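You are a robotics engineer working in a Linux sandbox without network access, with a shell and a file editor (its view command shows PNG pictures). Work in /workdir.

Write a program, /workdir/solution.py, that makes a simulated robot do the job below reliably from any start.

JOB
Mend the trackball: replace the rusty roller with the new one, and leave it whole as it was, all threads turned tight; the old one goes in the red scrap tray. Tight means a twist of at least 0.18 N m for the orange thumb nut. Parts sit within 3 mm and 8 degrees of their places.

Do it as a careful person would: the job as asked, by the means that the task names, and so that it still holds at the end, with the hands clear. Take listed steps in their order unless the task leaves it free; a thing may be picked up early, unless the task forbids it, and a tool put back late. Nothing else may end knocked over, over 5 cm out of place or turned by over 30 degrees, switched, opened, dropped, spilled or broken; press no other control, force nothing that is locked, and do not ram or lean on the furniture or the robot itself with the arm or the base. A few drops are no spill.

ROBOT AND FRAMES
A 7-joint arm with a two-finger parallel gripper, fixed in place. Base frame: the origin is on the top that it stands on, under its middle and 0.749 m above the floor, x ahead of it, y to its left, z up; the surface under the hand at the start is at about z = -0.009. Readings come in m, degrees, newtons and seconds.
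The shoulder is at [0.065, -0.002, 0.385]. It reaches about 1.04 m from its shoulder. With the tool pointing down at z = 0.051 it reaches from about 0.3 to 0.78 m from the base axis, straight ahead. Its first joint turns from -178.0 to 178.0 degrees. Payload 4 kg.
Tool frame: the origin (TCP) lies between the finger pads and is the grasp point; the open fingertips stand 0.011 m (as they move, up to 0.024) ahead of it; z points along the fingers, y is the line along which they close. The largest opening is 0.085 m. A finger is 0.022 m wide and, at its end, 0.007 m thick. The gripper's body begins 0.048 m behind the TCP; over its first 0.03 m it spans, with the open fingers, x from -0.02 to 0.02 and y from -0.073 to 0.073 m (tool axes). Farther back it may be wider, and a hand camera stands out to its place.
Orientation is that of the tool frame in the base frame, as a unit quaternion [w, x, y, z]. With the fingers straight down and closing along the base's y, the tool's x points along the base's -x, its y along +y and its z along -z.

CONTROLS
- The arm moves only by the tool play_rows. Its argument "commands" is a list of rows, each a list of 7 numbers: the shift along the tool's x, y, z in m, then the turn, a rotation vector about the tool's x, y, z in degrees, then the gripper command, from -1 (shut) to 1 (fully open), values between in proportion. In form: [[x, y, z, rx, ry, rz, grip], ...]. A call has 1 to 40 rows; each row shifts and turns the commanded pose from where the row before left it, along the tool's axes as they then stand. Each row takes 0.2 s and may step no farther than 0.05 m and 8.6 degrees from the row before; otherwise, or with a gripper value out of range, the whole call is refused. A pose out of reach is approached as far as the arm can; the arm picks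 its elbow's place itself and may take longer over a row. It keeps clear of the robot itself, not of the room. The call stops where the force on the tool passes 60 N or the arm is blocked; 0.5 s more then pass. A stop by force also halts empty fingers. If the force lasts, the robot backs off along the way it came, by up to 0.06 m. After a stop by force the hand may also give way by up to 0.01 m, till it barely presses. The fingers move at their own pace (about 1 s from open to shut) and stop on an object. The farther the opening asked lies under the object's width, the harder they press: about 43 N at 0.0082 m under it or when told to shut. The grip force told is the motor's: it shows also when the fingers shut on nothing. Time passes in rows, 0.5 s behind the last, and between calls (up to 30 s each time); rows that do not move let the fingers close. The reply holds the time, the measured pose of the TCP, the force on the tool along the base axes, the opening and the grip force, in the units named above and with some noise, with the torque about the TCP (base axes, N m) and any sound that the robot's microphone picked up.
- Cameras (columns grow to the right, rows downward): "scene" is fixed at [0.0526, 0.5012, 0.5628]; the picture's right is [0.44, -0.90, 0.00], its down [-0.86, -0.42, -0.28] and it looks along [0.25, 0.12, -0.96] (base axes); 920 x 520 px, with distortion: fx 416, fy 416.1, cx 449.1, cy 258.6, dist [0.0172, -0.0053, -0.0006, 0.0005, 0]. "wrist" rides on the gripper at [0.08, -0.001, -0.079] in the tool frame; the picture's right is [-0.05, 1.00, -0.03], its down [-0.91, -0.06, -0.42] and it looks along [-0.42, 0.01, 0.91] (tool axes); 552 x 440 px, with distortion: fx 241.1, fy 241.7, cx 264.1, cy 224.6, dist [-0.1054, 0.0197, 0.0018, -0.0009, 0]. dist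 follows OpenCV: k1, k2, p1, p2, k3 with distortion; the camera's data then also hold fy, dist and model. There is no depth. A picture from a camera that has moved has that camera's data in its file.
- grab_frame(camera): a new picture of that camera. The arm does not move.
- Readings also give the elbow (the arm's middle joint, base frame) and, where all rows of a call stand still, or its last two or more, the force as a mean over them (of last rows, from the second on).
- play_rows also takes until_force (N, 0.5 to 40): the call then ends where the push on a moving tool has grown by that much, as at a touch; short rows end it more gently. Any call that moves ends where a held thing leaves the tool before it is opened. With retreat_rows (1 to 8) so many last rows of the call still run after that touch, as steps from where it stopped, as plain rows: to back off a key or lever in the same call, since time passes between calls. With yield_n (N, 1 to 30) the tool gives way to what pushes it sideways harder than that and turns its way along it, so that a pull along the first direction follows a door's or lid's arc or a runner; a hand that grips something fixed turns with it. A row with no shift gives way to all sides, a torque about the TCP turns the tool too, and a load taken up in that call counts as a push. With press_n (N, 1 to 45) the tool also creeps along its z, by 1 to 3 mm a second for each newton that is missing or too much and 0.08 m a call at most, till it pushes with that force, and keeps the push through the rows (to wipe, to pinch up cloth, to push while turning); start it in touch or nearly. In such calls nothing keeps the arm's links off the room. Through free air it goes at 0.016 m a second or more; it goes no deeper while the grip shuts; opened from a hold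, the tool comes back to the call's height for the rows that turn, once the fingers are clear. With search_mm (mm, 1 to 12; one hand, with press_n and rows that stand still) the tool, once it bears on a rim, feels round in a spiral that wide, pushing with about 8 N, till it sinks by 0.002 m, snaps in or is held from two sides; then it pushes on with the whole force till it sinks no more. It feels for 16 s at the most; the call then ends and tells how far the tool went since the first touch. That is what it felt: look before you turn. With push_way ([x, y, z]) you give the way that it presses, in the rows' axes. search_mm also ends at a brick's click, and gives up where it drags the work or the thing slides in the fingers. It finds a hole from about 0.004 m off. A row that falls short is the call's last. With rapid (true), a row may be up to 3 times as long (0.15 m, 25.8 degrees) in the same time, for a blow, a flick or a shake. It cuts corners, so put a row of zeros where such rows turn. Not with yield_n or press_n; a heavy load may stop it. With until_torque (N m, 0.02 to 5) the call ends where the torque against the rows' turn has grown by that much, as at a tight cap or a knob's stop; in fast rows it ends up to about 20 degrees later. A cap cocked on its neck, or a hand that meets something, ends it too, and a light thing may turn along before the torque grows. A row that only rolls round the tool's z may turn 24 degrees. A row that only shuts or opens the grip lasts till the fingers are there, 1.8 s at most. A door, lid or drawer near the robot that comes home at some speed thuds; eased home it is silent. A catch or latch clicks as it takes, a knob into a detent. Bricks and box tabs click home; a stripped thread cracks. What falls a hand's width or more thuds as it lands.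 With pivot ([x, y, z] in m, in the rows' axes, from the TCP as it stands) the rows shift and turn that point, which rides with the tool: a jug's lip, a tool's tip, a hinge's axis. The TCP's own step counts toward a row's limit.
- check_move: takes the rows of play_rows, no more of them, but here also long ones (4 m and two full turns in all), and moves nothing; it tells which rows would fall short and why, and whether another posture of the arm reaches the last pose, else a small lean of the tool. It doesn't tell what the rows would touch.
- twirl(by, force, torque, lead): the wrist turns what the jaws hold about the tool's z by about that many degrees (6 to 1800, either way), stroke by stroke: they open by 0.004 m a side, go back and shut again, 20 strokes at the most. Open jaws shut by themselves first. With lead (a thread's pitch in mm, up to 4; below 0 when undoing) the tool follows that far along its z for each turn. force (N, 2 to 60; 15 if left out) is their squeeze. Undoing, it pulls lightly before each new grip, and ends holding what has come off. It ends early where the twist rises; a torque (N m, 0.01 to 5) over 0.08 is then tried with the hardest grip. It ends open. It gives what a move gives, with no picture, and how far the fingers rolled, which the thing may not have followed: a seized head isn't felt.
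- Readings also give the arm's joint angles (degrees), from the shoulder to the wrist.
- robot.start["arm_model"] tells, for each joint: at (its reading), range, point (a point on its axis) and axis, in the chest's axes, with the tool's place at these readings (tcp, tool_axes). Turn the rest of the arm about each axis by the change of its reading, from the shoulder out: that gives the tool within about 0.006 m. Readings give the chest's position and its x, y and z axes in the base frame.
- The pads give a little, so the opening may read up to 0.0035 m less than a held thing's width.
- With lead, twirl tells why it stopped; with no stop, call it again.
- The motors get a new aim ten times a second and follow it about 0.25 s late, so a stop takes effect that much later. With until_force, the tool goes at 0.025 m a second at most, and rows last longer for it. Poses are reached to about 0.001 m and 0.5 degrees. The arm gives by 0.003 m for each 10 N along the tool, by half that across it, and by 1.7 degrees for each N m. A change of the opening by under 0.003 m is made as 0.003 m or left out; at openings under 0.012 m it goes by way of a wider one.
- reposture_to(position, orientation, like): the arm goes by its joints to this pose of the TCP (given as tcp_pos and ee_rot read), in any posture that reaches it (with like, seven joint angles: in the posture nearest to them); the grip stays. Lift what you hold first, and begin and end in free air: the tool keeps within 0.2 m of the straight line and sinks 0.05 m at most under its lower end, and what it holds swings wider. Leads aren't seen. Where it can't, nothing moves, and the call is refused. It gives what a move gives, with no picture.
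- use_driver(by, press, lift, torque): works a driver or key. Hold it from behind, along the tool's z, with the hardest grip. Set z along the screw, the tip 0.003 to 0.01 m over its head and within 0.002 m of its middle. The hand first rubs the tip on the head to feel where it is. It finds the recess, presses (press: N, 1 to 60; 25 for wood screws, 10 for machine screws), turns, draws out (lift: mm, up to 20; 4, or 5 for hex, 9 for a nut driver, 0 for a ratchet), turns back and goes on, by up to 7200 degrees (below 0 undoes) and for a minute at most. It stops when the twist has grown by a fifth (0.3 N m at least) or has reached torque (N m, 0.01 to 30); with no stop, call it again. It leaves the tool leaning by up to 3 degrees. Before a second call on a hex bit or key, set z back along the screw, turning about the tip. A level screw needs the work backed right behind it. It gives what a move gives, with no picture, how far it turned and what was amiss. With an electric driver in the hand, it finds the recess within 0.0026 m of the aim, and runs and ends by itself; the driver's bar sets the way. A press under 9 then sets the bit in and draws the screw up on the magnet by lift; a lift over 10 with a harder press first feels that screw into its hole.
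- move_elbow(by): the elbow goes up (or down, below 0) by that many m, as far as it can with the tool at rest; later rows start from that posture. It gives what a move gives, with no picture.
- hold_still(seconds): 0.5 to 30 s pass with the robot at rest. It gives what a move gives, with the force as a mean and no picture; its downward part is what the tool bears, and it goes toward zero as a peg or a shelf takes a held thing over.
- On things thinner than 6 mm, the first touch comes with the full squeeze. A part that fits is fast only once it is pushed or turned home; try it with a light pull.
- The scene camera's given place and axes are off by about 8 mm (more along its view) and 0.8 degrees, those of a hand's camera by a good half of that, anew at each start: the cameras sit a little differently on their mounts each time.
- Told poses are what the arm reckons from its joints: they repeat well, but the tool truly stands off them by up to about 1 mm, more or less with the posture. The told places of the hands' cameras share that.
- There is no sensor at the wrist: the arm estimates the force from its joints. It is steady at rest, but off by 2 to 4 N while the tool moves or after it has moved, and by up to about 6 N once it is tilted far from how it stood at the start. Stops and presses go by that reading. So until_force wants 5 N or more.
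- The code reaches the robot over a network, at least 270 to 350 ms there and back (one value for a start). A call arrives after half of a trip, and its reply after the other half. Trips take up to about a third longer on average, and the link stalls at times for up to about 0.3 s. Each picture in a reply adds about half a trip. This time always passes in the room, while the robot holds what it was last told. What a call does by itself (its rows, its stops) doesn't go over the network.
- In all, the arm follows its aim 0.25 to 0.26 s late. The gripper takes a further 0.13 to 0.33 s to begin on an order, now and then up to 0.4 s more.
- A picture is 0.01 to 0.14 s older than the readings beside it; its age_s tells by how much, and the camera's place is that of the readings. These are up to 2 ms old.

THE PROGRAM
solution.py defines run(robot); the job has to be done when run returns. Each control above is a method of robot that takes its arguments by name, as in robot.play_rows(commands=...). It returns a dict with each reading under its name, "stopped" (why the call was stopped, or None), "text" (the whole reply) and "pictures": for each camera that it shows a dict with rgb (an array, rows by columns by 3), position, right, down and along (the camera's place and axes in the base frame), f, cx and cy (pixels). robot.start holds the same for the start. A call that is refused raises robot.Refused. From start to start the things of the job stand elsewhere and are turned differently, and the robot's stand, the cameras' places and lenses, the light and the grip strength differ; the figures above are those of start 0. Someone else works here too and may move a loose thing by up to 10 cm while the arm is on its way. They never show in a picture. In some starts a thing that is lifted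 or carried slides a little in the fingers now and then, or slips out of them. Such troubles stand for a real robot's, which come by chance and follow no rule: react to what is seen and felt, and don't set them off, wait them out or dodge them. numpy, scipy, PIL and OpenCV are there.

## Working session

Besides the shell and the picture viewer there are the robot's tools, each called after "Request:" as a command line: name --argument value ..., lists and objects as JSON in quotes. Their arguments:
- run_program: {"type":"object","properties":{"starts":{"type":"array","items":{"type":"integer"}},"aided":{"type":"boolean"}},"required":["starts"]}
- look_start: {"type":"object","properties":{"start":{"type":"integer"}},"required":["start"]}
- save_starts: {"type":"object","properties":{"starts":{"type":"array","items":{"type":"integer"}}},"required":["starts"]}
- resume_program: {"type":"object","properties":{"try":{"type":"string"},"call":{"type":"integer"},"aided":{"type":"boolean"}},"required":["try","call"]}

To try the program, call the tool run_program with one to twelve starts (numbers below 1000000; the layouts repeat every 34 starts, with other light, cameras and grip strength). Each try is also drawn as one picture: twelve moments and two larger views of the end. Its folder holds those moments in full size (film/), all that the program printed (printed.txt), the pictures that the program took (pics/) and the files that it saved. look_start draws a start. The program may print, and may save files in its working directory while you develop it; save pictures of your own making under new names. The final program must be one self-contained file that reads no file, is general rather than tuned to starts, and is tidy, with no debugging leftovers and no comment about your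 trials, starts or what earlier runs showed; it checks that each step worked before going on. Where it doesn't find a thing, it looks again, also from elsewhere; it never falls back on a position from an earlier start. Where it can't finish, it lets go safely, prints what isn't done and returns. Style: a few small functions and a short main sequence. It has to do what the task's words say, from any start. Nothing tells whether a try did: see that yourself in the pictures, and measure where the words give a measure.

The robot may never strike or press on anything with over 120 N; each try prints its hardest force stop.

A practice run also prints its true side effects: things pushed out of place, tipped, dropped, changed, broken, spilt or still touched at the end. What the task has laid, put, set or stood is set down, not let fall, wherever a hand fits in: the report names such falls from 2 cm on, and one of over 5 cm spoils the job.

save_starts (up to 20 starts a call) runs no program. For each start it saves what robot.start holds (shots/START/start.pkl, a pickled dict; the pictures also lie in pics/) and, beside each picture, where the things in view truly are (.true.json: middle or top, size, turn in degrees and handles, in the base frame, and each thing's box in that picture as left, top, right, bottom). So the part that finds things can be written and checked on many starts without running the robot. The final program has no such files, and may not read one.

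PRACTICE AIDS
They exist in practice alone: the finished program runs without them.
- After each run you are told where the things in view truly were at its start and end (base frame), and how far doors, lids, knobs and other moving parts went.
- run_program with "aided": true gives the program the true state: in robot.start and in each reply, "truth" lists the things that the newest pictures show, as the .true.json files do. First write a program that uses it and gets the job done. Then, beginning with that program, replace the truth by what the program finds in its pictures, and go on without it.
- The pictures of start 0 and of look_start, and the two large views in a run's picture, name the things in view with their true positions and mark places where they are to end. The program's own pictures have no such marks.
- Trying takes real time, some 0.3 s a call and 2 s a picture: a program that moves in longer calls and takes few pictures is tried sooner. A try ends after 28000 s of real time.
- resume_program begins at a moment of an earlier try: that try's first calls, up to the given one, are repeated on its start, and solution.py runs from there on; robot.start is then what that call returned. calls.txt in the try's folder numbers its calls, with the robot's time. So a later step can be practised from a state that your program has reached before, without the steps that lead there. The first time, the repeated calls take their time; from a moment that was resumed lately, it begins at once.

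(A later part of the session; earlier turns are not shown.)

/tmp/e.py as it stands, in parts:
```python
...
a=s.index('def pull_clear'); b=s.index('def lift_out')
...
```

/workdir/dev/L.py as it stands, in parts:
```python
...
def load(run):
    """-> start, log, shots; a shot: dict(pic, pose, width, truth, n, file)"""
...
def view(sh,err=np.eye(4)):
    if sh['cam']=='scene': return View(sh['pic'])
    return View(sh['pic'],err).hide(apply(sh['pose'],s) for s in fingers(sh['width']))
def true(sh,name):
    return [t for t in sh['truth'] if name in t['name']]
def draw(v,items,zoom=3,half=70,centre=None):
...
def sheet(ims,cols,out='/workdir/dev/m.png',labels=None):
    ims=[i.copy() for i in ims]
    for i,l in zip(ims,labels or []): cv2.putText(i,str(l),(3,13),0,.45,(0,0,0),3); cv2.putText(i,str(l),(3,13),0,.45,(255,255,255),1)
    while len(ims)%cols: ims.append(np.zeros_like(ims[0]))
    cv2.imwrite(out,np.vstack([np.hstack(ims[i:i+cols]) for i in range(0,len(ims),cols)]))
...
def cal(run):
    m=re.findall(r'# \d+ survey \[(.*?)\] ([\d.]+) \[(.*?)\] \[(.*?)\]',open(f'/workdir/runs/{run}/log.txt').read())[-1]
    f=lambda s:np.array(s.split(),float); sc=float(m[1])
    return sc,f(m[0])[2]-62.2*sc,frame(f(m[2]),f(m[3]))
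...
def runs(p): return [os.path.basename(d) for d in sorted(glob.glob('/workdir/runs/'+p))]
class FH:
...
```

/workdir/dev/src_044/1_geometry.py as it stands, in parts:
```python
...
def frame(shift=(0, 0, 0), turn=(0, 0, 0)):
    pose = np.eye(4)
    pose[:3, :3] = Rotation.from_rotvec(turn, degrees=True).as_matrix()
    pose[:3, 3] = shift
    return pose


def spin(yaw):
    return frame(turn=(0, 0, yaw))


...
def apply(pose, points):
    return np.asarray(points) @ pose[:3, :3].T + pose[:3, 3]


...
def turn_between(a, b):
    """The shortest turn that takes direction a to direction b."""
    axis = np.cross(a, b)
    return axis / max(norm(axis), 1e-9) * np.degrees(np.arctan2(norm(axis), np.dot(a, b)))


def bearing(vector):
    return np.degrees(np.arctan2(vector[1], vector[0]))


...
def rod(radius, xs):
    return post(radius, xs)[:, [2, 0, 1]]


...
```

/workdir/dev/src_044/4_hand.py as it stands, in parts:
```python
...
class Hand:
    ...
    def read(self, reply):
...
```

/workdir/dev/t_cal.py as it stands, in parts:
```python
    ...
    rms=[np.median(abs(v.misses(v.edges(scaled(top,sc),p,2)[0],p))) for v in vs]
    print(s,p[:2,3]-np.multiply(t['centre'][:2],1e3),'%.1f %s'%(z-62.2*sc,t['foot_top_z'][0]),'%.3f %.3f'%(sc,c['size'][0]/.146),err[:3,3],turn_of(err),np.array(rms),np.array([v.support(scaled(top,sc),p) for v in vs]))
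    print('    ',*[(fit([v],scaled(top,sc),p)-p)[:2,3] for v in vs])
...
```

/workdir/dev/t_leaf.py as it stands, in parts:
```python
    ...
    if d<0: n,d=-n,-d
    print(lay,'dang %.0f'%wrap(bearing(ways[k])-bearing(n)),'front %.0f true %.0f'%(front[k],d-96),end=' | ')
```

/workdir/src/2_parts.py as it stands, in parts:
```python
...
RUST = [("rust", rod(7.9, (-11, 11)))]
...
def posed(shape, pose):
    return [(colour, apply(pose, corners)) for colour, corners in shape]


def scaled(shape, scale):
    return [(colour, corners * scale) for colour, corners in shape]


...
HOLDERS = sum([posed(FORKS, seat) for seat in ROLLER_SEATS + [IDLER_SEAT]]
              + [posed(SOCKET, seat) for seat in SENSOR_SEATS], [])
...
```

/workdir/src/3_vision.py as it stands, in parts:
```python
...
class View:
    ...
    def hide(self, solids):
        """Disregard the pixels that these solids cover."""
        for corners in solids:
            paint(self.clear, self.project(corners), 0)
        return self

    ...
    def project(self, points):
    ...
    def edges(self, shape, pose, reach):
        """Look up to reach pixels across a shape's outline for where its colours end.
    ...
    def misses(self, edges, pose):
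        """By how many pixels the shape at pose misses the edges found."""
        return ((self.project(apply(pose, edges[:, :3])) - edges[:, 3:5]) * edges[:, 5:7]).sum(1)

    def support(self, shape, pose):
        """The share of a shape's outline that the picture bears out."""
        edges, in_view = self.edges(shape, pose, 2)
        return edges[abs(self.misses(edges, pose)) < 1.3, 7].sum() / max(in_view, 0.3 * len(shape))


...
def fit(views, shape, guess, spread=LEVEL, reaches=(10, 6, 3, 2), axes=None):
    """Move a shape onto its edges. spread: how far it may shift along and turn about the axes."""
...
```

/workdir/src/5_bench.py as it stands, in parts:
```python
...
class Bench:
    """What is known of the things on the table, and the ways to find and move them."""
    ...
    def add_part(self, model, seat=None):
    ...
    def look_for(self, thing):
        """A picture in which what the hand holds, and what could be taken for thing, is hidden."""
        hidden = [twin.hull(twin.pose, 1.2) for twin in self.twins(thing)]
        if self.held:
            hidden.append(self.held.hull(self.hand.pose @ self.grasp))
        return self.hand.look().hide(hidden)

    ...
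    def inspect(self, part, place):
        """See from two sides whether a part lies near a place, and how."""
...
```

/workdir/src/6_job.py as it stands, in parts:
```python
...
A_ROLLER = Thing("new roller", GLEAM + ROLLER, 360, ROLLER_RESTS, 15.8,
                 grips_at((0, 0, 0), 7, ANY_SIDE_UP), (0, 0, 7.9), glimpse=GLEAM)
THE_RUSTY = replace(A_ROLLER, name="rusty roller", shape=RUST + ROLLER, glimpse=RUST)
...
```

```bash
cd /workdir && for d in runs/046_*; do echo == $d; awk '/INJECT/{f=1} f' $d/log.txt | grep -E 'INJECT|PAIR|pull_clear \[|TROUBLE|feel<take|set_fingers<take|# [0-9]+ lower' | sed -E 's/ t[0-9]+ play</ /; s/<lift_out[^ ]*//; s/<pull_clear//; s/ F \[.*\] T [-0-9.]+//; s/ j \[.*//; s/ err .*//; s/\{.*\}//; s/ (rusty|new) roller//' | cut -c1-90 | head -34; done
```

```text
== runs/046_start3060
  # 175 INJECT 
  # 184 PAIR [  3. -12.  25.] at [127.2, 600.1, 16.0] y-151
  # 184 pull_clear [206.0, 134.0, 161.0] 
192 feel<take 10  [126.1, 598.8, 32.8] w22.1
193 set_fingers<take 1  [126.1, 598.8, 32.8] w16.7
  # 197 lower [0.8 0.6 0.4] 
207 feel<take 11  [20.7, 361.2, 18.0] w29.9
208 set_fingers<take 1  [20.7, 361.1, 18.0] w16.3
  # 214 INJECT 
  # 223 PAIR [ -4. -27.  34.] at [150.8, 602.1, 25.0] y-31
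  # 223 pull_clear [177.0, 170.0, 7.0] 
229 feel<take 6  [168.7, 593.3, 69.0] w10.9
  # 229 TROUBLE something is in the way at the 
  # 241 PAIR [ -1. -23.  32.] at [145.8, 603.1, 23.0] y-22
  # 241 pull_clear [194.0, 178.0, 217.0] 
244 feel<take 11  [143.1, 604.5, 50.0] w29.6
  # 244 TROUBLE something is in the way at the 
  # 252 PAIR [ -1. -23.  32.] at [145.8, 603.1, 23.0] y-22
  # 252 pull_clear [241.0, 216.0, 217.0] 
256 feel<take 11  [143.3, 604.9, 50.0] w29.6
  # 256 TROUBLE something is in the way at the 
  # 264 PAIR [ -1. -23.  32.] at [145.8, 603.1, 23.0] y-22
  # 264 pull_clear [243.0, 220.0, 217.0] 
269 feel<take 11  [143.0, 604.7, 50.0] w29.6
  # 269 TROUBLE something is in the way at the 
  # 277 PAIR [ -1. -23.  32.] at [145.8, 603.1, 23.0] y-22
  # 277 pull_clear [243.0, 221.0, 217.0] 
280 feel<take 11  [142.9, 604.5, 50.0] w29.6
  # 280 TROUBLE something is in the way at the 
  # 288 PAIR [ -1. -23.  32.] at [145.8, 603.1, 23.0] y-22
  # 288 pull_clear [244.0, 223.0, 217.0] 
292 feel<take 11  [143.2, 604.9, 49.9] w29.9
  # 292 TROUBLE something is in the way at the 
  # 300 PAIR [ -1. -23.  32.] at [145.8, 603.1, 23.0] y-22
== runs/046_start3063
  # 174 INJECT 
  # 183 PAIR [-7.  2. 32.] at [305.9, 458.8, 29.0] y-111
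  # 183 pull_clear [205.0, 136.0, 187.0] 
190 feel<take 10  [315.1, 471.9, 50.5] w20.0
  # 190 TROUBLE something is in the way at the 
  # 200 PAIR [-7.  2. 32.] at [305.9, 458.8, 29.0] y-111
  # 200 pull_clear [222.0, 213.0, 187.0] 
203 feel<take 10  [308.3, 466.8, 50.2] w27.9
204 spring<feel<take 1  [307.0, 464.9, 51.1] w27.9
  # 204 TROUBLE something is in the way at the 
  # 212 PAIR [-10.   3.  32.] at [305.9, 455.8, 29.0] y-110
  # 212 pull_clear [227.0, 219.0, 180.0] 
218 feel<take 5  [304.4, 442.9, 71.9] w11.2
  # 218 TROUBLE something is in the way at the 
  # 228 PAIR [ 7.  8. 22.] at [295.9, 470.9, 19.0] y-120
  # 228 pull_clear [256.0, 237.0, 225.0] 
231 feel<take 9  [297.8, 476.6, 58.5] w27.9
  # 231 TROUBLE something is in the way at the 
  # 239 PAIR [ 7.  8. 22.] at [295.9, 470.9, 19.0] y-120
  # 239 pull_clear [275.0, 259.0, 225.0] 
242 feel<take 4  [283.8, 462.3, 60.0] w11.2
  # 242 TROUBLE something is in the way at the 
  # 254 PAIR [ 7.  8. 22.] at [295.9, 470.9, 19.0] y-120
  # 254 pull_clear [276.0, 259.0, 251.0] 
257 feel<take 10  [297.3, 474.0, 58.3] w27.9
  # 257 TROUBLE something is in the way at the 
  # 265 PAIR [ 7.  8. 22.] at [295.9, 470.9, 19.0] y-120
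  # 265 pull_clear [278.0, 260.0, 251.0] 
268 feel<take 10  [297.3, 473.4, 58.2] w27.9
  # 268 TROUBLE something is in the way at the 
  # 276 PAIR [ 7.  8. 22.] at [295.9, 470.9, 19.0] y-120
  # 276 pull_clear [278.0, 260.0, 251.0] 
281 feel<take 10  [297.0, 473.8, 58.7] w27.9
  # 281 TROUBLE something is in the way at the 
== runs/046_start3071
  # 190 INJECT 
  # 199 PAIR [  3. -11.  26.] at [405.1, 367.3, 17.0] y-103
  # 199 pull_clear [203.0, 155.0, 57.0] 
206 feel<take 4  [405.0, 346.2, 51.6] w10.3
207 set_fingers<take 1  [405.0, 346.3, 51.9] w2.8
  # 211 lower [ 1.3 -0.5  0.2] 
224 feel<take 11  [569.7, 208.2, 16.9] w29.9
225 set_fingers<take 1  [569.6, 208.2, 16.6] w16.8
  # 231 INJECT 
  # 240 PAIR [  0. -32.  34.] at [414.3, 389.9, 25.0] y152
243 feel<take 11  [418.4, 389.0, 41.7] w29.9
244 set_fingers<take 1  [417.6, 388.1, 41.7] w16.8
  # 251 lower [-0.5  0.2  7.3] 
264 feel<take 10  [658.3, 406.8, 29.4] w29.7
265 set_fingers<take 1  [658.3, 406.6, 29.2] w16.8
  # 271 INJECT 
  # 280 PAIR [-7. 11. 37.] at [407.7, 346.1, 28.0] y-17
  # 280 pull_clear [159.0, 158.0, 11.0] 
287 feel<take 5  [428.7, 346.8, 74.1] w10.3
  # 287 TROUBLE something is in the way at the 
  # 297 PAIR [-5. 14. 37.] at [404.7, 344.1, 28.0] y-10
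  # 297 pull_clear [162.0, 165.0, 245.0] 
300 feel<take 10  [402.0, 354.0, 43.8] w29.7
301 spring<feel<take 1  [401.5, 352.5, 44.8] w29.7
302 set_fingers<take 1  [402.0, 357.0, 46.3] w19.6
303 set_fingers<take 1  [402.5, 359.3, 47.7] w30.8
305 set_fingers<take 1  [405.0, 356.3, 47.3] w19.1
306 set_fingers<take 1  [405.8, 357.9, 49.0] w30.4
308 set_fingers<take 1  [400.0, 353.9, 44.5] w17.7
  # 314 INJECT 
  # 324 PAIR [-6. -8. 37.] at [415.7, 363.1, 28.0] y-13
  # 324 pull_clear [144.0, 120.0, 7.0] 
329 feel<take 4  [436.4, 360.1, 74.8] w9.9
  # 329 TROUBLE something is in the way at the 
== runs/046_start3075
  # 177 INJECT 
  # 186 PAIR [-8. 25. 37.] at [110.0, 587.3, 30.0] y83
  # 186 pull_clear [210.0, 184.0, 8.0] 
193 feel<take 4  [111.8, 604.0, 63.0] w11.2
194 set_fingers<take 1  [111.9, 603.9, 62.9] w0.0
195 set_fingers<take 1  [111.9, 603.9, 62.9] w10.8
  # 195 TROUBLE the fingers missed the 
  # 205 PAIR [-8. 25. 37.] at [110.0, 587.3, 30.0] y83
  # 205 pull_clear [210.0, 184.0, 8.0] 
208 feel<take 4  [111.6, 604.1, 63.0] w10.8
209 set_fingers<take 1  [111.7, 604.1, 63.1] w0.0
210 set_fingers<take 1  [111.7, 604.1, 63.0] w10.8
  # 210 TROUBLE the fingers missed the 
  # 222 PAIR [-8. 25. 37.] at [110.0, 587.3, 30.0] y83
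  # 222 pull_clear [210.0, 184.0, 8.0] 
225 feel<take 4  [112.2, 604.0, 63.9] w11.2
226 set_fingers<take 1  [112.2, 604.0, 63.8] w0.0
227 set_fingers<take 1  [112.2, 604.0, 63.8] w10.8
  # 227 TROUBLE the fingers missed the 
  # 237 PAIR [-8. 25. 37.] at [110.0, 587.3, 30.0] y83
  # 237 pull_clear [210.0, 184.0, 8.0] 
241 feel<take 4  [111.5, 604.0, 63.7] w10.8
242 set_fingers<take 1  [111.6, 603.9, 63.7] w0.0
243 set_fingers<take 1  [111.6, 603.9, 63.6] w10.8
  # 243 TROUBLE the fingers missed the 
  # 255 PAIR [-8. 25. 37.] at [110.0, 587.3, 30.0] y83
  # 255 pull_clear [210.0, 184.0, 8.0] 
258 feel<take 4  [112.4, 604.5, 63.9] w10.8
259 set_fingers<take 1  [112.4, 604.3, 63.8] w0.0
260 set_fingers<take 1  [112.4, 604.3, 63.8] w10.8
  # 260 TROUBLE the fingers missed the 
  # 272 PAIR [-8. 25. 37.] at [110.0, 587.3, 30.0] y83
  # 272 pull_clear [210.0, 184.0, 8.0] 
275 feel<take 4  [112.4, 604.1, 63.3] w10.8
== runs/046_start3076
  # 182 INJECT 
  # 191 PAIR [-1.  7. 28.] at [145.8, -426.1, 25.0] y-147
  # 191 pull_clear [239.0, 166.0, 162.0] 
198 feel<take 10  [158.6, -418.9, 52.5] w19.9
  # 198 TROUBLE something is in the way at the 
  # 208 PAIR [-1.  7. 28.] at [145.8, -426.1, 25.0] y-147
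  # 208 pull_clear [252.0, 237.0, 162.0] 
212 feel<take 4  [128.9, -432.1, 58.1] w10.9
213 set_fingers<take 1  [128.9, -432.3, 57.9] w0.0
214 set_fingers<take 1  [128.9, -432.3, 57.9] w10.9
  # 214 TROUBLE the fingers missed the 
  # 224 PAIR [-3.  7. 22.] at [145.8, -428.1, 19.0] y-150
  # 224 pull_clear [271.0, 259.0, 181.0] 
227 feel<take 4  [129.9, -432.7, 54.7] w10.4
228 spring<feel<take 1  [129.5, -432.9, 54.8] w10.4
229 set_fingers<take 1  [130.8, -433.2, 55.6] w2.5
  # 230 TROUBLE a move ended early (stopped in row 7: the held thing left the tool; the co
  # 240 PAIR [ 26. -22.  33.] at [169.2, -386.9, 30.0] y18
  # 240 pull_clear [153.0, 173.0, 7.0] 
243 feel<take 4  [185.0, -382.0, 62.9] w10.9
244 set_fingers<take 1  [185.1, -381.6, 62.5] w2.5
  # 248 lower [ 0.6 -1.1  3.8] 
258 feel<take 10  [337.8, -557.4, 22.6] w27.7
259 set_fingers<take 1  [337.9, -557.2, 22.5] w14.8
  # 265 INJECT 
  # 275 PAIR [  2. -14.  22.] at [163.8, -415.1, 19.0] y-160
  # 275 pull_clear [227.0, 180.0, 154.0] 
278 feel<take 4  [148.9, -422.2, 54.0] w10.4
279 set_fingers<take 1  [147.6, -421.1, 52.3] w2.5
  # 283 lower [-0.1 -1.  -1.9] 
293 feel<take 10  [339.8, -556.6, 22.9] w28.0
294 set_fingers<take 1  [338.9, -557.3, 23.2] w14.8
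  # 301 lower [-0.1 -0.6 -0.3] 
312 feel<take 11  [435.3, -725.8, 32.0] w28.3
== runs/046_start3077
  # 173 INJECT 
  # 182 PAIR [  1. -22.  35.] at [149.2, -427.1, 30.0] y-26
  # 182 pull_clear [137.0, 116.0, 7.0] 
190 feel<take 4  [166.2, -436.0, 67.9] w12.7
191 spring<feel<take 1  [165.0, -434.8, 68.5] w12.7
  # 191 TROUBLE something is in the way at the 
  # 201 PAIR [ -3. -24.  31.] at [153.2, -428.1, 26.0] y-23
  # 201 pull_clear [184.0, 171.0, 229.0] 
204 feel<take 9  [146.9, -425.7, 50.3] w28.1
  # 204 TROUBLE something is in the way at the 
  # 212 PAIR [ -3. -24.  31.] at [153.2, -428.1, 26.0] y-23
  # 212 pull_clear [238.0, 210.0, 229.0] 
215 feel<take 10  [151.4, -423.1, 53.2] w28.1
  # 215 TROUBLE something is in the way at the 
  # 223 PAIR [ -3. -24.  31.] at [153.2, -428.1, 26.0] y-23
  # 223 pull_clear [248.0, 220.0, 229.0] 
227 feel<take 10  [147.6, -432.1, 57.5] w28.1
  # 227 TROUBLE something is in the way at the 
  # 235 PAIR [ -3. -24.  31.] at [153.2, -428.1, 26.0] y-23
  # 235 pull_clear [258.0, 238.0, 229.0] 
238 feel<take 10  [149.5, -426.8, 53.0] w28.1
  # 238 TROUBLE something is in the way at the 
  # 246 PAIR [ -3. -24.  31.] at [153.2, -428.1, 26.0] y-23
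  # 246 pull_clear [258.0, 238.0, 229.0] 
249 feel<take 10  [149.7, -427.7, 51.2] w18.0
  # 249 TROUBLE something is in the way at the 
  # 257 PAIR [ -3. -24.  31.] at [153.2, -428.1, 26.0] y-23
  # 257 pull_clear [258.0, 238.0, 229.0] 
260 feel<take 10  [149.6, -427.6, 51.0] w23.2
  # 260 TROUBLE something is in the way at the 
  # 268 PAIR [ -3. -24.  31.] at [153.2, -428.1, 26.0] y-23
  # 268 pull_clear [258.0, 238.0, 229.0] 
271 feel<take 10  [149.6, -428.3, 51.2] w18.0
  # 271 TROUBLE something is in the way at the 
```

```bash
cd /workdir && cat > dev/pairs.py <<'P'
exec(open('/workdir/dev/L.py').read())
def DBG(*a): pass
def pairs(pats):
    out=[]
    for run in sum([runs(p) for p in pats],[]):
        st,log,shots=load(run); sc,tz,err=cal(run); seen=[]
        for n,name in re.findall(r'# (\d+) (?:PAIR|inspect) (\w+ roller)',open(f'/workdir/runs/{run}/log.txt').read()):
            n=int(n); sh=[s for s in shots if s['n']<=n]
            T=true(sh[-1],name) if sh[-1]['truth'] else []
            if not T: continue
            c=np.multiply(T[0]['centre'],1e3)
            if norm(c[:2]-sh[-1]['pose'][:2,3])>50 or any(norm(c-k)<3 for k in seen): continue
            seen.append(c); wide=[s for s in sh if s['pose'][2,3]>250][-1]
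            out.append(dict(run=run,n=n,name=name,shots=sh[-2:],wide=wide,c=c,yaw=T[0]['yaw'],sc=sc,tz=tz,err=err,t=T[0]))
    return out
if __name__=='__main__':
    C=pairs(['045*','046*']); pickle.dump(C,open('dev/pairs.pkl','wb')); ims=[];L=[]
    for i,k in enumerate(C):
        b=true(k['shots'][-1],'trackball base')
        if not b or norm(np.multiply(b[0]['centre'],1e3)[:2]-k['c'][:2])>80 or k['run']<'046': continue
        for s in k['shots']:
            v=view(s,k['err']); v.rgb=255*(v.rgb.clip(0)/255)**0.6
            ims.append(draw(v,[],zoom=2.2,half=52,centre=v.project(k['c']))); L.append(f"{i} {k['run'][-4:]} {k['n']}")
    sheet(ims,8,labels=L)
P
python3 dev/pairs.py
```

```text
(no output)
```

View /workdir/dev/m.png

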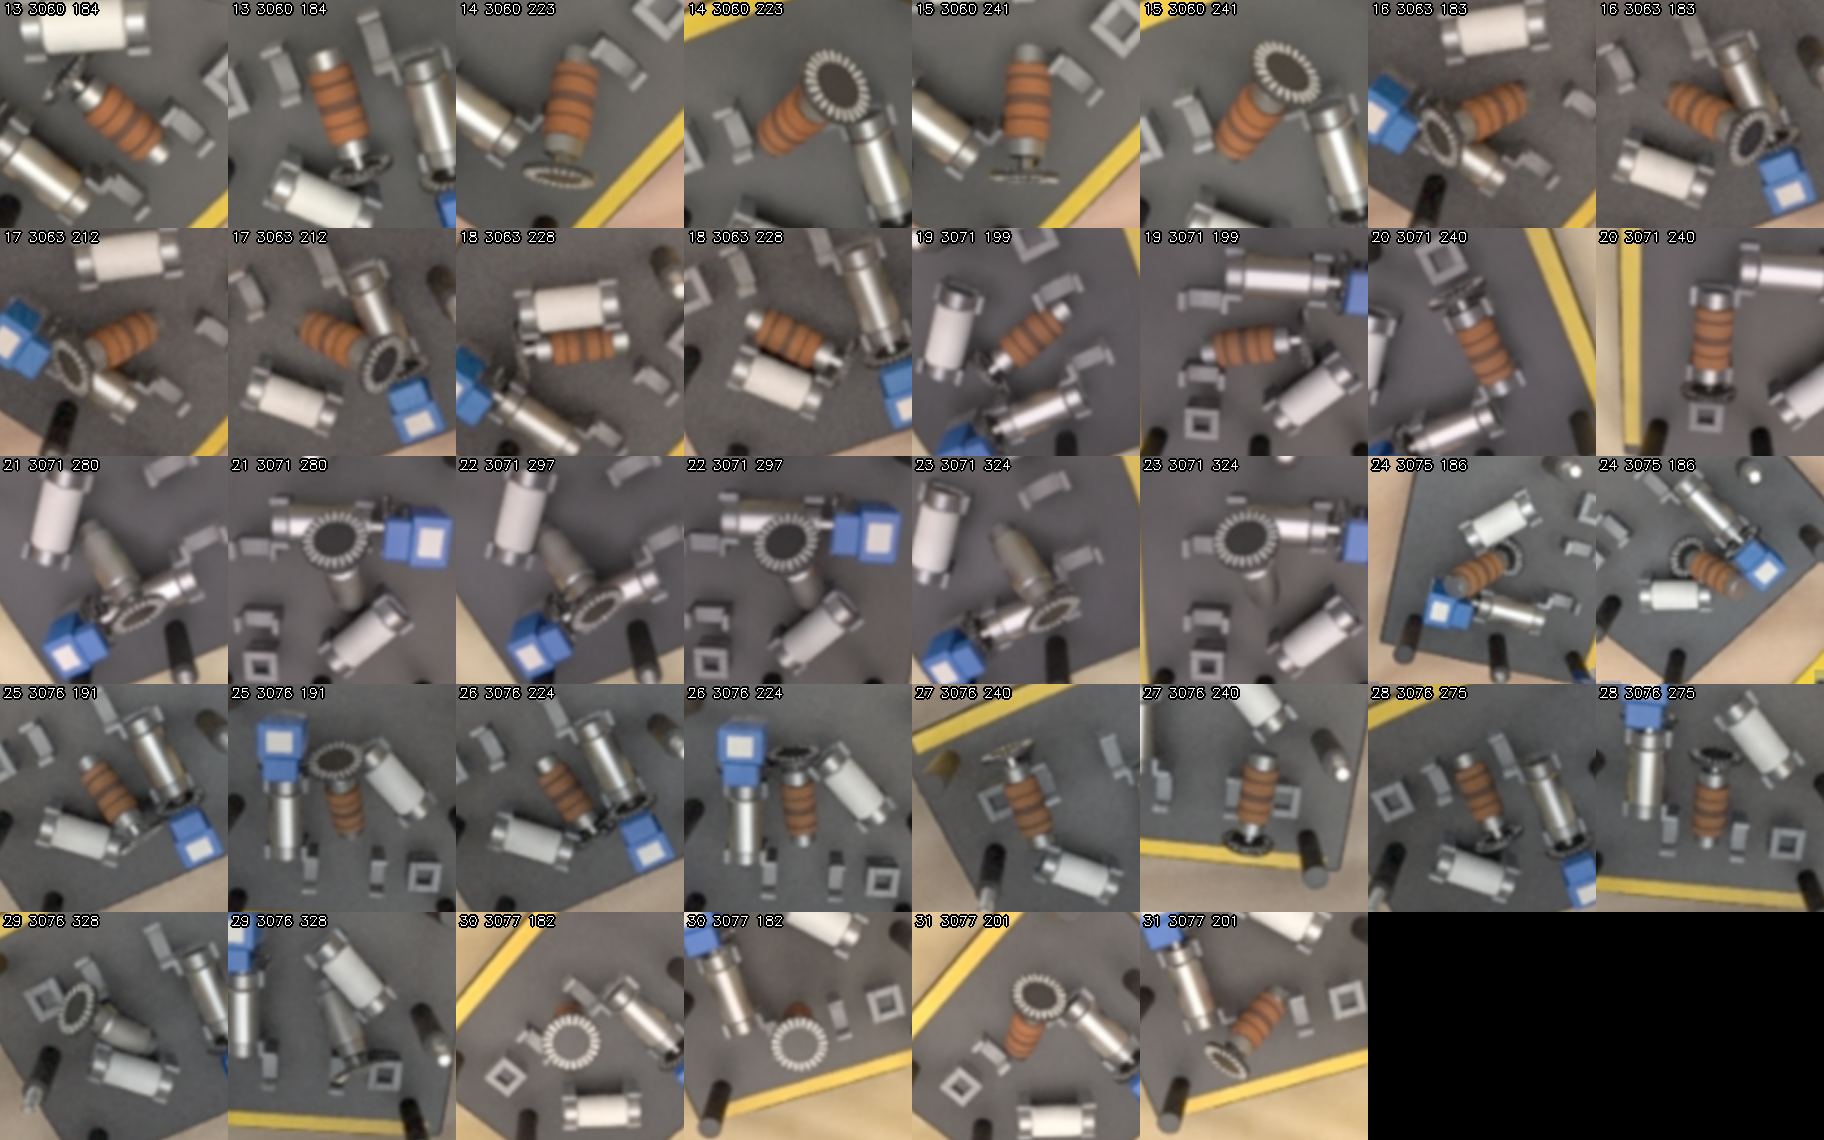

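```bash
cd /workdir && python3 - <<'P'
import glob,re,os,collections
S=collections.OrderedDict()
for d in sorted(glob.glob('runs/*')):
    src=open(d+'/solution.py').read() if os.path.exists(d+'/solution.py') else ''
    if 'INJECT' in src or 'REPLAY' in src or 'def close_up' not in src: continue
    p=open(d+'/printed.txt').read()
    n=len(open(d+'/calls.txt').readlines())
    sl=[l.split(',')[0] for l in p.splitlines() if 'left the tool' in l or 'slipped' in l or 'something lies' in l]
    S[d[5:]]=(n,sl,'Stopped' in p)
print(len(S),len({k.split('start')[1] for k in S}))
for k,v in S.items():
    if v[1] or v[2]: print(k,v)
P
head -5 runs/044_start3065/calls.txt; grep -n "left the tool" runs/044_start3065/calls.txt
```

```text
63 58
026_start1025 (178, ['take_off', 'take_off', 'take_off', 'take_off', 'take_off', 'take_off', 'take_off'], True)
026_start1035 (521, [], True)
030_start2040 (620, ['take_off'], False)
030_start2048 (591, ['take_off'], False)
035_start2049 (261, ['put_in'], True)
035_start2061 (801, ['take_off', 'put_in', 'put_in', 'put_in'], False)
044_start3065 (262, ['scrap'], True)
044_start3073 (617, ['plug_in'], False)
1 0.2 s grab_frame
2 3.8 s play_rows
3 4.1 s grab_frame
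4 8.1 s play_rows
5 8.4 s grab_frame
```

```bash
cd /workdir && cat dev/faults.py | head -30; python3 - <<'P'
import glob,re,os,numpy as np
for f in sorted(glob.glob('runs/*/log.txt')):
    L=open(f).read().splitlines(); last=None; step=''
    for i,l in enumerate(L):
        if 'STEP' in l: step=l.split('STEP')[1]
        m=re.match(r'(\d+) t(\d+) (\S+) .*?\[([-\d., ]+)\] F',l)
        if m and 'set_fingers<take' in m[3]: last=(int(m[2]),np.array(m[4].split(','),float))
        if m and 'left the tool' in l and last:
            d=np.array(m[4].split(','),float)-last[1]
            print(f[5:-8],step,'dt',int(m[2])-last[0],'level %.0f up %.0f'%(np.linalg.norm(d[:2]),d[2]),m[3][:40])
P
```

```text
# ---- fault injection
_init = Bench.__init__
def _binit(s, hand):
    global BENCH, FAULT
    _init(s, hand); BENCH = s; FAULT = None
Bench.__init__ = _binit
_travel = Hand.travel
def _ftravel(self, tool, height=None):
    global FAULT
    import inspect
    b = BENCH
    if b.held and apart(self.pose, tool) > 60:
        if FAULT is None: FAULT = dict(FAULTS[min(FAULTS, key=lambda k: norm(b.base.pose[:2, 3] - k))])
        names = [f.function for f in inspect.stack(0)]
        key = b.held.name.split()[0] + (' in' if 'bring' in names else ' out')
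        if key in FAULT and 'stand_up' not in names:
            _travel(self, shifted(self.pose, (tool - self.pose)[:3, 3] * FAULT.pop(key)))
            self.set_fingers(b.held.opening); self.set_fingers(0); self.stand(10)
            DBG('INJECT', key, [(np.round(np.multiply(t['centre'], 1e3)).tolist(), t['yaw'], t['tilt']) for t in self.reply.get('truth') or [] if b.held.name in t['name']])
            raise Trouble('injected ' + key)
    _travel(self, tool, height)
Hand.travel = _ftravel
_rusty = rusty_seat
def rusty_seat(bench):
    return 1 - _rusty(bench) if FAULT.get('B') else _rusty(bench)
020_start340  screw_on thumb nut  dt 4 level 73 up 123 play<travel<find<bring
023_start14  scrap rusty roller  dt 0 level 0 up 0 play<set_fingers<take<stand_up
025_start13  put_in new roller  dt 3 level 20 up 113 play<travel<_ftravel<find
025_start13  put_in new roller  dt 61 level 11 up 41 play<settle<lower<set_down
025_start14  scrap rusty roller  dt 3 level 39 up 102 play<travel<_ftravel<find
026_start1025  take_off cover  dt 148 level 158 up 57 play<travel<set_down<park
035_start2049  put_in new roller  dt 4 level 33 up 113 play<travel<find<bring
035_start2061  take_off sensor  dt 14 level 132 up -10 play<feel<lower<set_down<park
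035_start2061  put_in new roller  dt 2 level 0 up 16 play<lift_out<bring<put_in
035_start2061  put_in cover  dt 3 level 1 up 25 play<travel<find<bring
035_start2061  put_in cover  dt 2 level 0 up 16 play<lift_out<take_off<bring
039_start2041  plug_in sensor  dt 5 level 73 up 106 play<travel<_ftravel<find
039_start2042  screw_on thumb nut  dt 221 level 157 up 73 play<tighten<screw_on<attempt<close_up
039_start2047  put_in new roller  dt 4 level 24 up 113 play<travel<_ftravel<find
039_start2049  scrap rusty roller  dt 4 level 9 up 102 play<travel<_ftravel<find
040_start2049  scrap rusty roller  dt 4 level 9 up 102 play<travel<find<scrap
040_start2049  scrap rusty roller  dt 0 level 0 up 0 play<set_fingers<take<pull_clear
040_start2049  scrap rusty roller  dt 0 level 0 up 0 play<set_fingers<take<pull_clear
042_start2049  scrap rusty roller  dt 4 level 9 up 102 play<travel<find<scrap
042_start2049  scrap rusty roller  dt 0 level 0 up 0 play<set_fingers<take<pull_clear
043_start2041  take_off cover  dt 16 level 264 up -45 play<feel<lower<set_down<park
043_start2041  scrap rusty roller  dt 4 level 20 up 123 play<travel<_ftravel<find
043_start2042  take_off sensor  dt 6 level 86 up 86 play<travel<_ftravel<set_down
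045_start3065  _drop rusty roller  dt 3 level 19 up 123 play<travel<_drop<attempt
045_start3065  _drop rusty roller  dt 13 level 157 up 16 play<feel<lower<set_down<park
045_start3068  take_off sensor  dt 11 level 166 up 10 play<settle<lower<set_down
045_start3068  _drop rusty roller  dt 4 level 16 up 123 play<travel<_drop<attempt
046_start3076  _drop rusty roller  dt 2 level 74 up 90 play<travel<set_down<park
```

```bash
cd /workdir && cat > dev/t_insp.py <<'P'
exec(open('/workdir/dev/L.py').read())
from multiprocessing import Pool
LOG=[]
def DBG(tag,*a):
    if tag=='inspect': LOG.append((a[2],a[3]))
C=pickle.load(open('/workdir/dev/pairs.pkl','rb'))
DOWN={('046_start3075',186)}
def truepose(k):
    t=k['t']; L,D,_=np.array([46.7,25.4,25.4])*k['sc']; ext=np.diff(t['foot_top_z'])[0]*1e3; ct=np.cos(np.radians(t['tilt']))
    ps=np.radians(np.arange(0,89)); e=L*np.sin(ps)+D*(abs(ct)+np.sqrt(np.maximum(np.cos(ps)**2-ct**2,0)))
    p=np.argmin(abs(e-ext)+99*(np.cos(ps)<abs(ct)-.01)+ps*.3)*(-1 if (k['run'],k['n']) in DOWN else 1)
    return frame(k['c'],(0,0,k['yaw']))@frame(turn=(0,-p,0))@frame((-3.85*k['sc'],0,0))
def bench_for(k):
    b=Bench(FH()); b.scale,b.table=k['sc'],k['tz']; sh=k['shots']
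    for t in sh[-1]['truth']+k['wide']['truth']:
        if 'roller' in t['name'] and k['name'] not in t['name']:
            b.add_part(A_ROLLER).pose=frame(np.multiply(t['centre'],1e3),(0,0,t['yaw']))@frame((-3.85*k['sc']*('idler' not in t['name']),0,0))
        if 'trackball base' in t['name']: b.base.pose=frame((*np.multiply(t['centre'][:2],1e3),k['tz']),(0,0,t['yaw']))
    part=b.add_part(THE_RUSTY if 'rusty' in k['name'] else A_ROLLER); part.pose=frame(k['c'],(0,0,k['yaw']+70))
    class Ch:
        uphill=np.zeros(3)
        def before_leaflet(s,p): return 999
    b.chart=Ch(); it=iter(sh); b.hand.look=lambda:view(next(it),k['err'])
    return b,part
def one(i):
    k=C[i]; b,part=bench_for(k); LOG.clear(); t0=time.time(); T=truepose(k)
    ok=b.inspect(part,frame(k['c']+[6,-5,0])); p,s=LOG[-1]; P=lambda p:round(np.degrees(np.arcsin(p[2,0])))
    ang=norm(turn_between(p[:3,0],T[:3,0]))
    print(i,k['run'][2:3],k['run'][-4:],k['n'],k['name'][:3],'ok' if ok else '--',[x[1] for x in LOG],'err',(p-T)[:3,3].round(),'pitch',P(T),P(p),'ang %.0f'%ang,'%.0fs'%(time.time()-t0),flush=True)
    ims=[]
    for s in k['shots']:
        v=view(s,k['err']); v.rgb=255*(v.rgb.clip(0)/255)**0.6; ims.append(draw(v,[(part.shape,p)],zoom=2.2,half=52,centre=v.project(k['c'])))
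    return ims
if __name__=='__main__':
    I=[int(a) for a in sys.argv[1:]] or [i for i,k in enumerate(C) if 'rusty' in k['name']]
    with Pool(2) as Pl: R=Pl.map(one,I,1)
    sheet(sum(R,[]),8,labels=np.repeat(I,2).tolist())
P
python3 dev/t_insp.py | sed 's/np.float64//g' | sort -n
```

```text
0 5 3060 180 rus -- [(0.44), (0.49)] err [ 2.  1. -1.] pitch 7 7 ang 1 17s
1 5 3060 339 rus ok [(0.59)] err [-0.  0.  1.] pitch 8 7 ang 1 10s
2 5 3065 181 rus ok [(0.64)] err [ 1. -1.  1.] pitch 7 7 ang 1 10s
3 5 3065 195 rus ok [(0.28), (0.75)] err [ 0. -1.  5.] pitch 8 7 ang 165 18s
4 5 3065 218 rus ok [(0.6)] err [ 1.  0. -0.] pitch 8 7 ang 1 9s
5 5 3065 235 rus ok [(0.61)] err [0. 1. 1.] pitch 8 7 ang 1 10s
6 5 3065 270 rus ok [(0.27), (0.61)] err [-0. -0.  2.] pitch 8 7 ang 165 17s
7 5 3068 198 rus ok [(0.52)] err [-0.  0. -0.] pitch 9 7 ang 2 9s
8 5 3068 231 rus ok [(0.6)] err [-0. -0.  0.] pitch 7 7 ang 1 10s
9 5 3068 263 rus ok [(0.21), (0.58)] err [-2. -0. -1.] pitch 8 7 ang 1 18s
10 5 3071 197 rus ok [(0.25), (0.56)] err [-1. -0.  1.] pitch 8 7 ang 1 18s
11 5 3073 181 rus ok [(0.25), (0.64)] err [-1. -2. -1.] pitch 8 7 ang 1 17s
12 5 3076 193 rus -- [(0.33), (0.46)] err [ 0. -1.  2.] pitch 10 7 ang 163 17s
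13 6 3060 184 rus ok [(0.24), (0.64)] err [ 2.  1. -1.] pitch 8 7 ang 1 17s
14 6 3060 223 rus ok [(0.25), (0.57)] err [-2.  0. -1.] pitch 38 7 ang 135 17s
15 6 3060 241 rus ok [(0.19), (0.59)] err [-2.  1.  2.] pitch 42 7 ang 131 16s
16 6 3063 183 rus ok [(0.24), (0.67)] err [1. 2. 0.] pitch 48 -41 ang 173 17s
17 6 3063 212 rus ok [(0.26), (0.58)] err [1. 2. 1.] pitch 47 40 ang 8 17s
18 6 3063 228 rus ok [(0.26), (0.62)] err [1. 1. 4.] pitch 8 19 ang 152 15s
19 6 3071 199 rus ok [(0.32), (0.59)] err [-0.  1. -0.] pitch 8 7 ang 1 17s
20 6 3071 240 rus ok [(0.27), (0.7)] err [-1. -0.  5.] pitch 0 7 ang 7 17s
24 6 3075 186 rus ok [(0.2), (0.54)] err [ 1.  2. -9.] pitch -51 7 ang 133 15s
25 6 3076 191 rus ok [(0.35), (0.51)] err [ 0.  1. -2.] pitch 26 7 ang 147 16s
26 6 3076 224 rus ok [(0.43), (0.68)] err [1. 0. 2.] pitch 8 7 ang 164 16s
27 6 3076 240 rus ok [(0.24), (0.68)] err [1. 0. 4.] pitch 3 7 ang 5 15s
28 6 3076 275 rus ok [(0.26), (0.71)] err [ 1. -0.  4.] pitch 7 7 ang 166 16s
30 6 3077 182 rus -- [(0.27), (0.01)] err [ 10.   4. -26.] pitch 33 7 ang 65 13s
31 6 3077 201 rus ok [(0.27), (0.52)] err [-1. -0. -2.] pitch 25 7 ang 18 16s
```

```bash
cd /workdir && cat > dev/t_ori.py <<'P'
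__n=__name__; __name__='x'
exec(open('/workdir/dev/t_insp.py').read()); __name__=__n
def stage1(i):
    k=C[i]; b,part=bench_for(k); LOG.clear(); b.inspect(part,frame(k['c']+[6,-5,0])); return LOG[-1]+(len(LOG),)
if not os.path.exists('dev/stage1.pkl') or len(pickle.load(open('dev/stage1.pkl','rb')))!=len(C):
    with Pool(2) as Pl: pickle.dump(Pl.map(stage1,range(len(C)),1),open('dev/stage1.pkl','wb'))
S1=pickle.load(open('dev/stage1.pkl','rb'))
W=rod(12.7,(25.4,27.2)); AX=rod(1.8,(19.5,25.4))
VAR={'pw':[("pale",W)],'pw+dw':[("pale",W),("not pale",W)],'pw+dw+ax':[("pale",W),("not pale",W),("pale",AX)],'pw+ax':[("pale",W),("pale",AX)],
 'pw+dw+hubs':[("pale",W),("not pale",W),("pale",rod(4.5,(-19.5,-12))),("pale",np.r_[rod(4.5,(12,18)),rod(1.8,[25])])]}
def two(i):
    k=C[i]; b,part=bench_for(k); views=[b.look_for(part) for _ in range(2)]; p,s,n=S1[i]; T=truepose(k); out=[]
    for name,extra in VAR.items():
        shape=scaled((RUST if 'rusty' in k['name'] else [("pale",RUST[0][1])])+extra,k['sc'])
        poses=[fit(views,shape,frame(p[:3,3])@spin(bearing(p[:,0])+yaw)@frame(turn=(0,-pitch,0)),(2,2,4,0,5,5),(4,2),None) for yaw in (0,20,-20,180,160,200) for pitch in (-50,7,25,40,55)]
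        q=max(poses,key=lambda q:sum(v.support(shape,q) for v in views))
        out.append('%4.0f(%.2f)'%(norm(turn_between(q[:3,0],T[:3,0])),np.mean([v.support(shape,q) for v in views])*len(shape)))
    print(i,k['name'][:3],n,s,'pitch %3.0f'%np.degrees(np.arcsin(T[2,0])),'d%.0f'%norm((p-T)[:3,3]),'%4.0f'%norm(turn_between(p[:3,0],T[:3,0])),*out,flush=True)
if __name__=='__main__':
    print(list(VAR))
    with Pool(2) as Pl: Pl.map(two,range(len(C)),1)
P
sed -i 's/(2,2,4,0,5,5),(4,2),None)/(2,2,4,5,5,5),(4,2),None)/' dev/t_ori.py; timeout 570 python3 dev/t_ori.py | sort -n
```

```text
0 rus 2 0.49 pitch   7 d2    1    3(1.10)    3(1.45)    3(2.03)   15(1.66)    4(2.30)
['pw', 'pw+dw', 'pw+dw+ax', 'pw+ax', 'pw+dw+hubs']
1 rus 1 0.59 pitch   8 d1    1    6(1.00)    2(1.59)    2(2.24)   24(1.55)    2(2.05)
2 rus 1 0.64 pitch   7 d1    1  165(1.07)    1(1.61)    1(2.30)   13(1.64)    1(2.32)
3 rus 2 0.75 pitch   8 d5  165   17(1.19)    4(1.67)    4(2.27)  140(1.66)    2(2.27)
4 rus 1 0.6 pitch   8 d1    1    7(1.08)    4(1.64)    9(2.41)    3(1.77)    0(2.52)
5 rus 1 0.61 pitch   8 d1    1   17(0.97)    2(1.61)    2(2.22)   16(1.54)    2(2.14)
6 rus 2 0.61 pitch   8 d2  165   34(1.02)    4(1.41)    4(2.22)    8(1.58)   13(2.46)
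7 rus 1 0.52 pitch   9 d1    2   11(0.93)    3(1.52)    3(2.20)   18(1.39)    3(2.00)
8 rus 1 0.6 pitch   7 d0    1   10(1.06)    2(1.63)    2(2.29)   10(1.57)    1(2.05)
9 rus 2 0.58 pitch   8 d2    1  153(1.34)  153(2.01)  173(1.97)  151(1.69)  167(2.47)
10 rus 2 0.56 pitch   8 d1    1  166(1.41)  166(2.06)  166(2.37)  166(2.11)  152(2.84)
11 rus 2 0.64 pitch   8 d2    1  152(1.23)  154(1.49)    6(1.70)  139(1.62)  162(1.98)
12 rus 2 0.46 pitch  10 d2  163   39(1.20)   24(1.41)   37(1.99)   39(1.80)    6(2.29)
13 rus 2 0.64 pitch   8 d2    1    4(1.11)    4(1.32)    3(1.87)   21(1.64)    3(2.12)
14 rus 2 0.57 pitch  38 d2  135    8(1.54)   14(1.57)    3(1.94)    8(2.08)    3(2.44)
15 rus 2 0.59 pitch  42 d3  131   19(1.50)   18(1.60)    6(1.91)   20(1.98)   17(2.36)
16 rus 2 0.67 pitch  48 d2  173   12(1.73)    9(2.19)    9(2.50)   12(2.44)   15(2.53)
17 rus 2 0.58 pitch  47 d2    8   10(1.68)   13(2.03)   13(2.35)   10(2.30)   10(2.32)
18 rus 2 0.62 pitch   8 d4  152   35(1.31)   33(1.39)    1(2.10)   35(1.94)   18(2.19)
19 rus 2 0.59 pitch   8 d1    1   27(1.16)   28(1.26)    4(1.91)    2(1.77)    2(2.07)
20 rus 2 0.7 pitch   0 d5    7  130(1.23)   10(1.53)   10(2.07)  130(1.85)  169(2.14)
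21 new 2 0.21 pitch  42 d89   79   44(0.25)  140(0.32)   91(0.49)   77(0.41)   80(0.70)
22 new 2 0.08 pitch  45 d67   69   90(0.21)   84(0.49)   52(0.58)   76(0.36)   52(0.90)
23 new 2 0.23 pitch  41 d86   97   60(0.27)   85(0.33)   63(0.70)   62(0.53)  114(0.84)
24 rus 2 0.54 pitch -51 d9  133   27(1.13)   25(1.18)   12(1.53)    5(1.61)  149(1.51)
25 rus 2 0.51 pitch  26 d2  147    5(1.50)    5(1.69)    7(2.20)    5(1.97)    6(2.48)
26 rus 2 0.68 pitch   8 d2  164   16(1.23)   19(1.50)   16(2.13)   31(1.92)    5(2.16)
27 rus 2 0.68 pitch   3 d4    5  172(1.73)  172(2.34)  172(2.65)  172(2.48)  171(3.21)
28 rus 2 0.71 pitch   7 d4  166    5(1.07)  134(1.29)  134(1.72)    9(1.82)    7(1.94)
29 new 2 0.4 pitch  28 d5  145   18(0.74)   84(0.84)   84(1.08)   17(1.19)  121(1.68)
30 rus 2 0.01 pitch  33 d28   65   97(0.56)   91(0.74)   91(0.98)   97(0.84)   85(1.03)
31 rus 2 0.52 pitch  25 d2   18    5(1.68)    5(1.77)    5(2.21)    6(2.31)    2(2.65)
```

```bash
cd /workdir && python3 - <<'P'
s=open('dev/t_ori.py').read()
a=s.index('VAR='); b=s.index("if __name__=='__main__'")
s=s[:a]+'''VAR={'plain':0,'hide':1,'fewer':2}
def raw(v,shape,pose):
    e,_=v.edges(shape,pose,2); return e[abs(v.misses(e,pose))<1.3,7].sum()
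def two(i):
    k=C[i]; b,part=bench_for(k); views=[b.look_for(part) for _ in range(2)]; p,s,n=S1[i]; T=truepose(k); out=[]
    if 'new' in k['name']: p=frame(T[:3,3]+[2,-2,3],(0,0,k['yaw']+190))
    for name,var in VAR.items():
        if var==1:
            for v in views: v.hide([c for _,c in posed(scaled(HOLDERS,k['sc']),b.base.pose)]) if b.base.pose is not None else 0
        shape=scaled((RUST if 'rusty' in k['name'] else [("pale",RUST[0][1])])+[("pale",W),("not pale",W),("pale",AX)],k['sc'])
        yaws,pitches=((0,20,-20,180,160,200),(-50,7,25,40,55)) if var<2 else ((0,180),(-50,-25,7,25,40,55))
        poses=[fit(views,shape,frame(p[:3,3])@spin(bearing(p[:,0])+yaw)@frame(turn=(0,-pitch,0)),(2,2,4,5,5,5),(4,2) if var<2 else (8,4,2),None) for yaw in yaws for pitch in pitches]
        q=max(poses,key=lambda q:sum(raw(v,shape,q) for v in views))
        out.append('%4.0f(%.2f) w%2.0f'%(norm(turn_between(q[:3,0],T[:3,0])),np.mean([raw(v,shape,q) for v in views]),norm(apply(q,(26,0,0))-apply(T,(26,0,0)))))
    print(i,k['name'][:3],n,s,'pitch %3.0f'%np.degrees(np.arcsin(T[2,0])),'d%.0f'%norm((p-T)[:3,3]),'%4.0f'%norm(turn_between(p[:3,0],T[:3,0])),*out,flush=True)
'''+s[b:]
open('dev/t_ori.py','w').write(s)
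P
timeout 570 python3 dev/t_ori.py | sort -n
```

```text
0 rus 2 0.49 pitch   7 d2    1    3(1.28) w 3    3(1.21) w 3    9(1.23) w 4
['plain', 'hide', 'fewer']
1 rus 1 0.59 pitch   8 d1    1    2(1.98) w 1    2(1.98) w 1    2(2.04) w 1
2 rus 1 0.64 pitch   7 d1    1    1(2.03) w 1    1(2.03) w 1    1(2.06) w 1
3 rus 2 0.75 pitch   8 d5  165    4(1.94) w 1    4(1.94) w 1    4(1.98) w 1
4 rus 1 0.6 pitch   8 d1    1    9(2.21) w 4    9(2.21) w 4    7(2.24) w 3
5 rus 1 0.61 pitch   8 d1    1    2(1.92) w 1    2(1.92) w 1    3(1.95) w 1
6 rus 2 0.61 pitch   8 d2  165    4(2.08) w 2    4(1.79) w 3    5(1.84) w 3
7 rus 1 0.52 pitch   9 d1    2    3(1.94) w 1    3(1.94) w 1   14(1.43) w 6
8 rus 1 0.6 pitch   7 d0    1    2(1.96) w 1    2(1.96) w 1    3(1.95) w 1
9 rus 2 0.58 pitch   8 d2    1    3(1.28) w 2    6(1.32) w 3    4(1.29) w 3
10 rus 2 0.56 pitch   8 d1    1    1(1.58) w 1    2(1.40) w 2    1(1.47) w 2
11 rus 2 0.64 pitch   8 d2    1    6(1.50) w 4    4(1.30) w 3    4(1.32) w 3
12 rus 2 0.46 pitch  10 d2  163    3(1.07) w 1    3(1.07) w 1    2(0.98) w 2
13 rus 2 0.64 pitch   8 d2    1    3(1.42) w 3    4(1.36) w 2    5(1.38) w 2
14 rus 2 0.57 pitch  38 d2  135   13(1.39) w 6   12(1.05) w 5   15(1.10) w 7
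15 rus 2 0.59 pitch  42 d3  131   19(1.44) w 7   18(1.18) w 7   18(1.14) w 7
16 rus 2 0.67 pitch  48 d2  173    9(0.84) w 3    8(0.82) w 3   14(0.79) w 5
17 rus 2 0.58 pitch  47 d2    8    4(0.74) w 3    4(0.74) w 4  165(0.75) w53
18 rus 2 0.62 pitch   8 d4  152    1(1.35) w 2    6(1.17) w 4    5(1.03) w 5
19 rus 2 0.59 pitch   8 d1    1    4(1.54) w 2   13(1.39) w 6    4(1.33) w 3
20 rus 2 0.7 pitch   0 d5    7   10(1.74) w 6    2(0.77) w 2    3(0.91) w 2
21 new 2 0.21 pitch  42 d4  137    7(0.29) w 2    7(0.28) w 2  167(0.29) w46
22 new 2 0.08 pitch  45 d4  134   82(0.28) w31   82(0.28) w31    4(0.30) w 5
23 new 2 0.23 pitch  41 d4  138  154(0.27) w44  154(0.27) w44  111(0.24) w44
24 rus 2 0.54 pitch -51 d9  133  136(0.79) w44   62(0.62) w23   56(0.59) w17
25 rus 2 0.51 pitch  26 d2  147    4(1.13) w 4    4(1.08) w 4    3(1.17) w 4
26 rus 2 0.68 pitch   8 d2  164    6(1.16) w 3   16(1.08) w 9    3(1.09) w 3
27 rus 2 0.68 pitch   3 d4    5    1(1.54) w 2    2(0.79) w 2   16(1.20) w 6
28 rus 2 0.71 pitch   7 d4  166    5(1.24) w 6   18(1.13) w12   17(1.18) w11
29 new 2 0.4 pitch  28 d4  150   17(1.05) w 4    7(0.71) w 3    8(0.61) w 3
30 rus 2 0.01 pitch  33 d28   65  110(0.71) w49  106(0.58) w45   96(0.63) w39
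31 rus 2 0.52 pitch  25 d2   18    5(1.57) w 3    7(1.26) w 6    6(1.09) w 4
```

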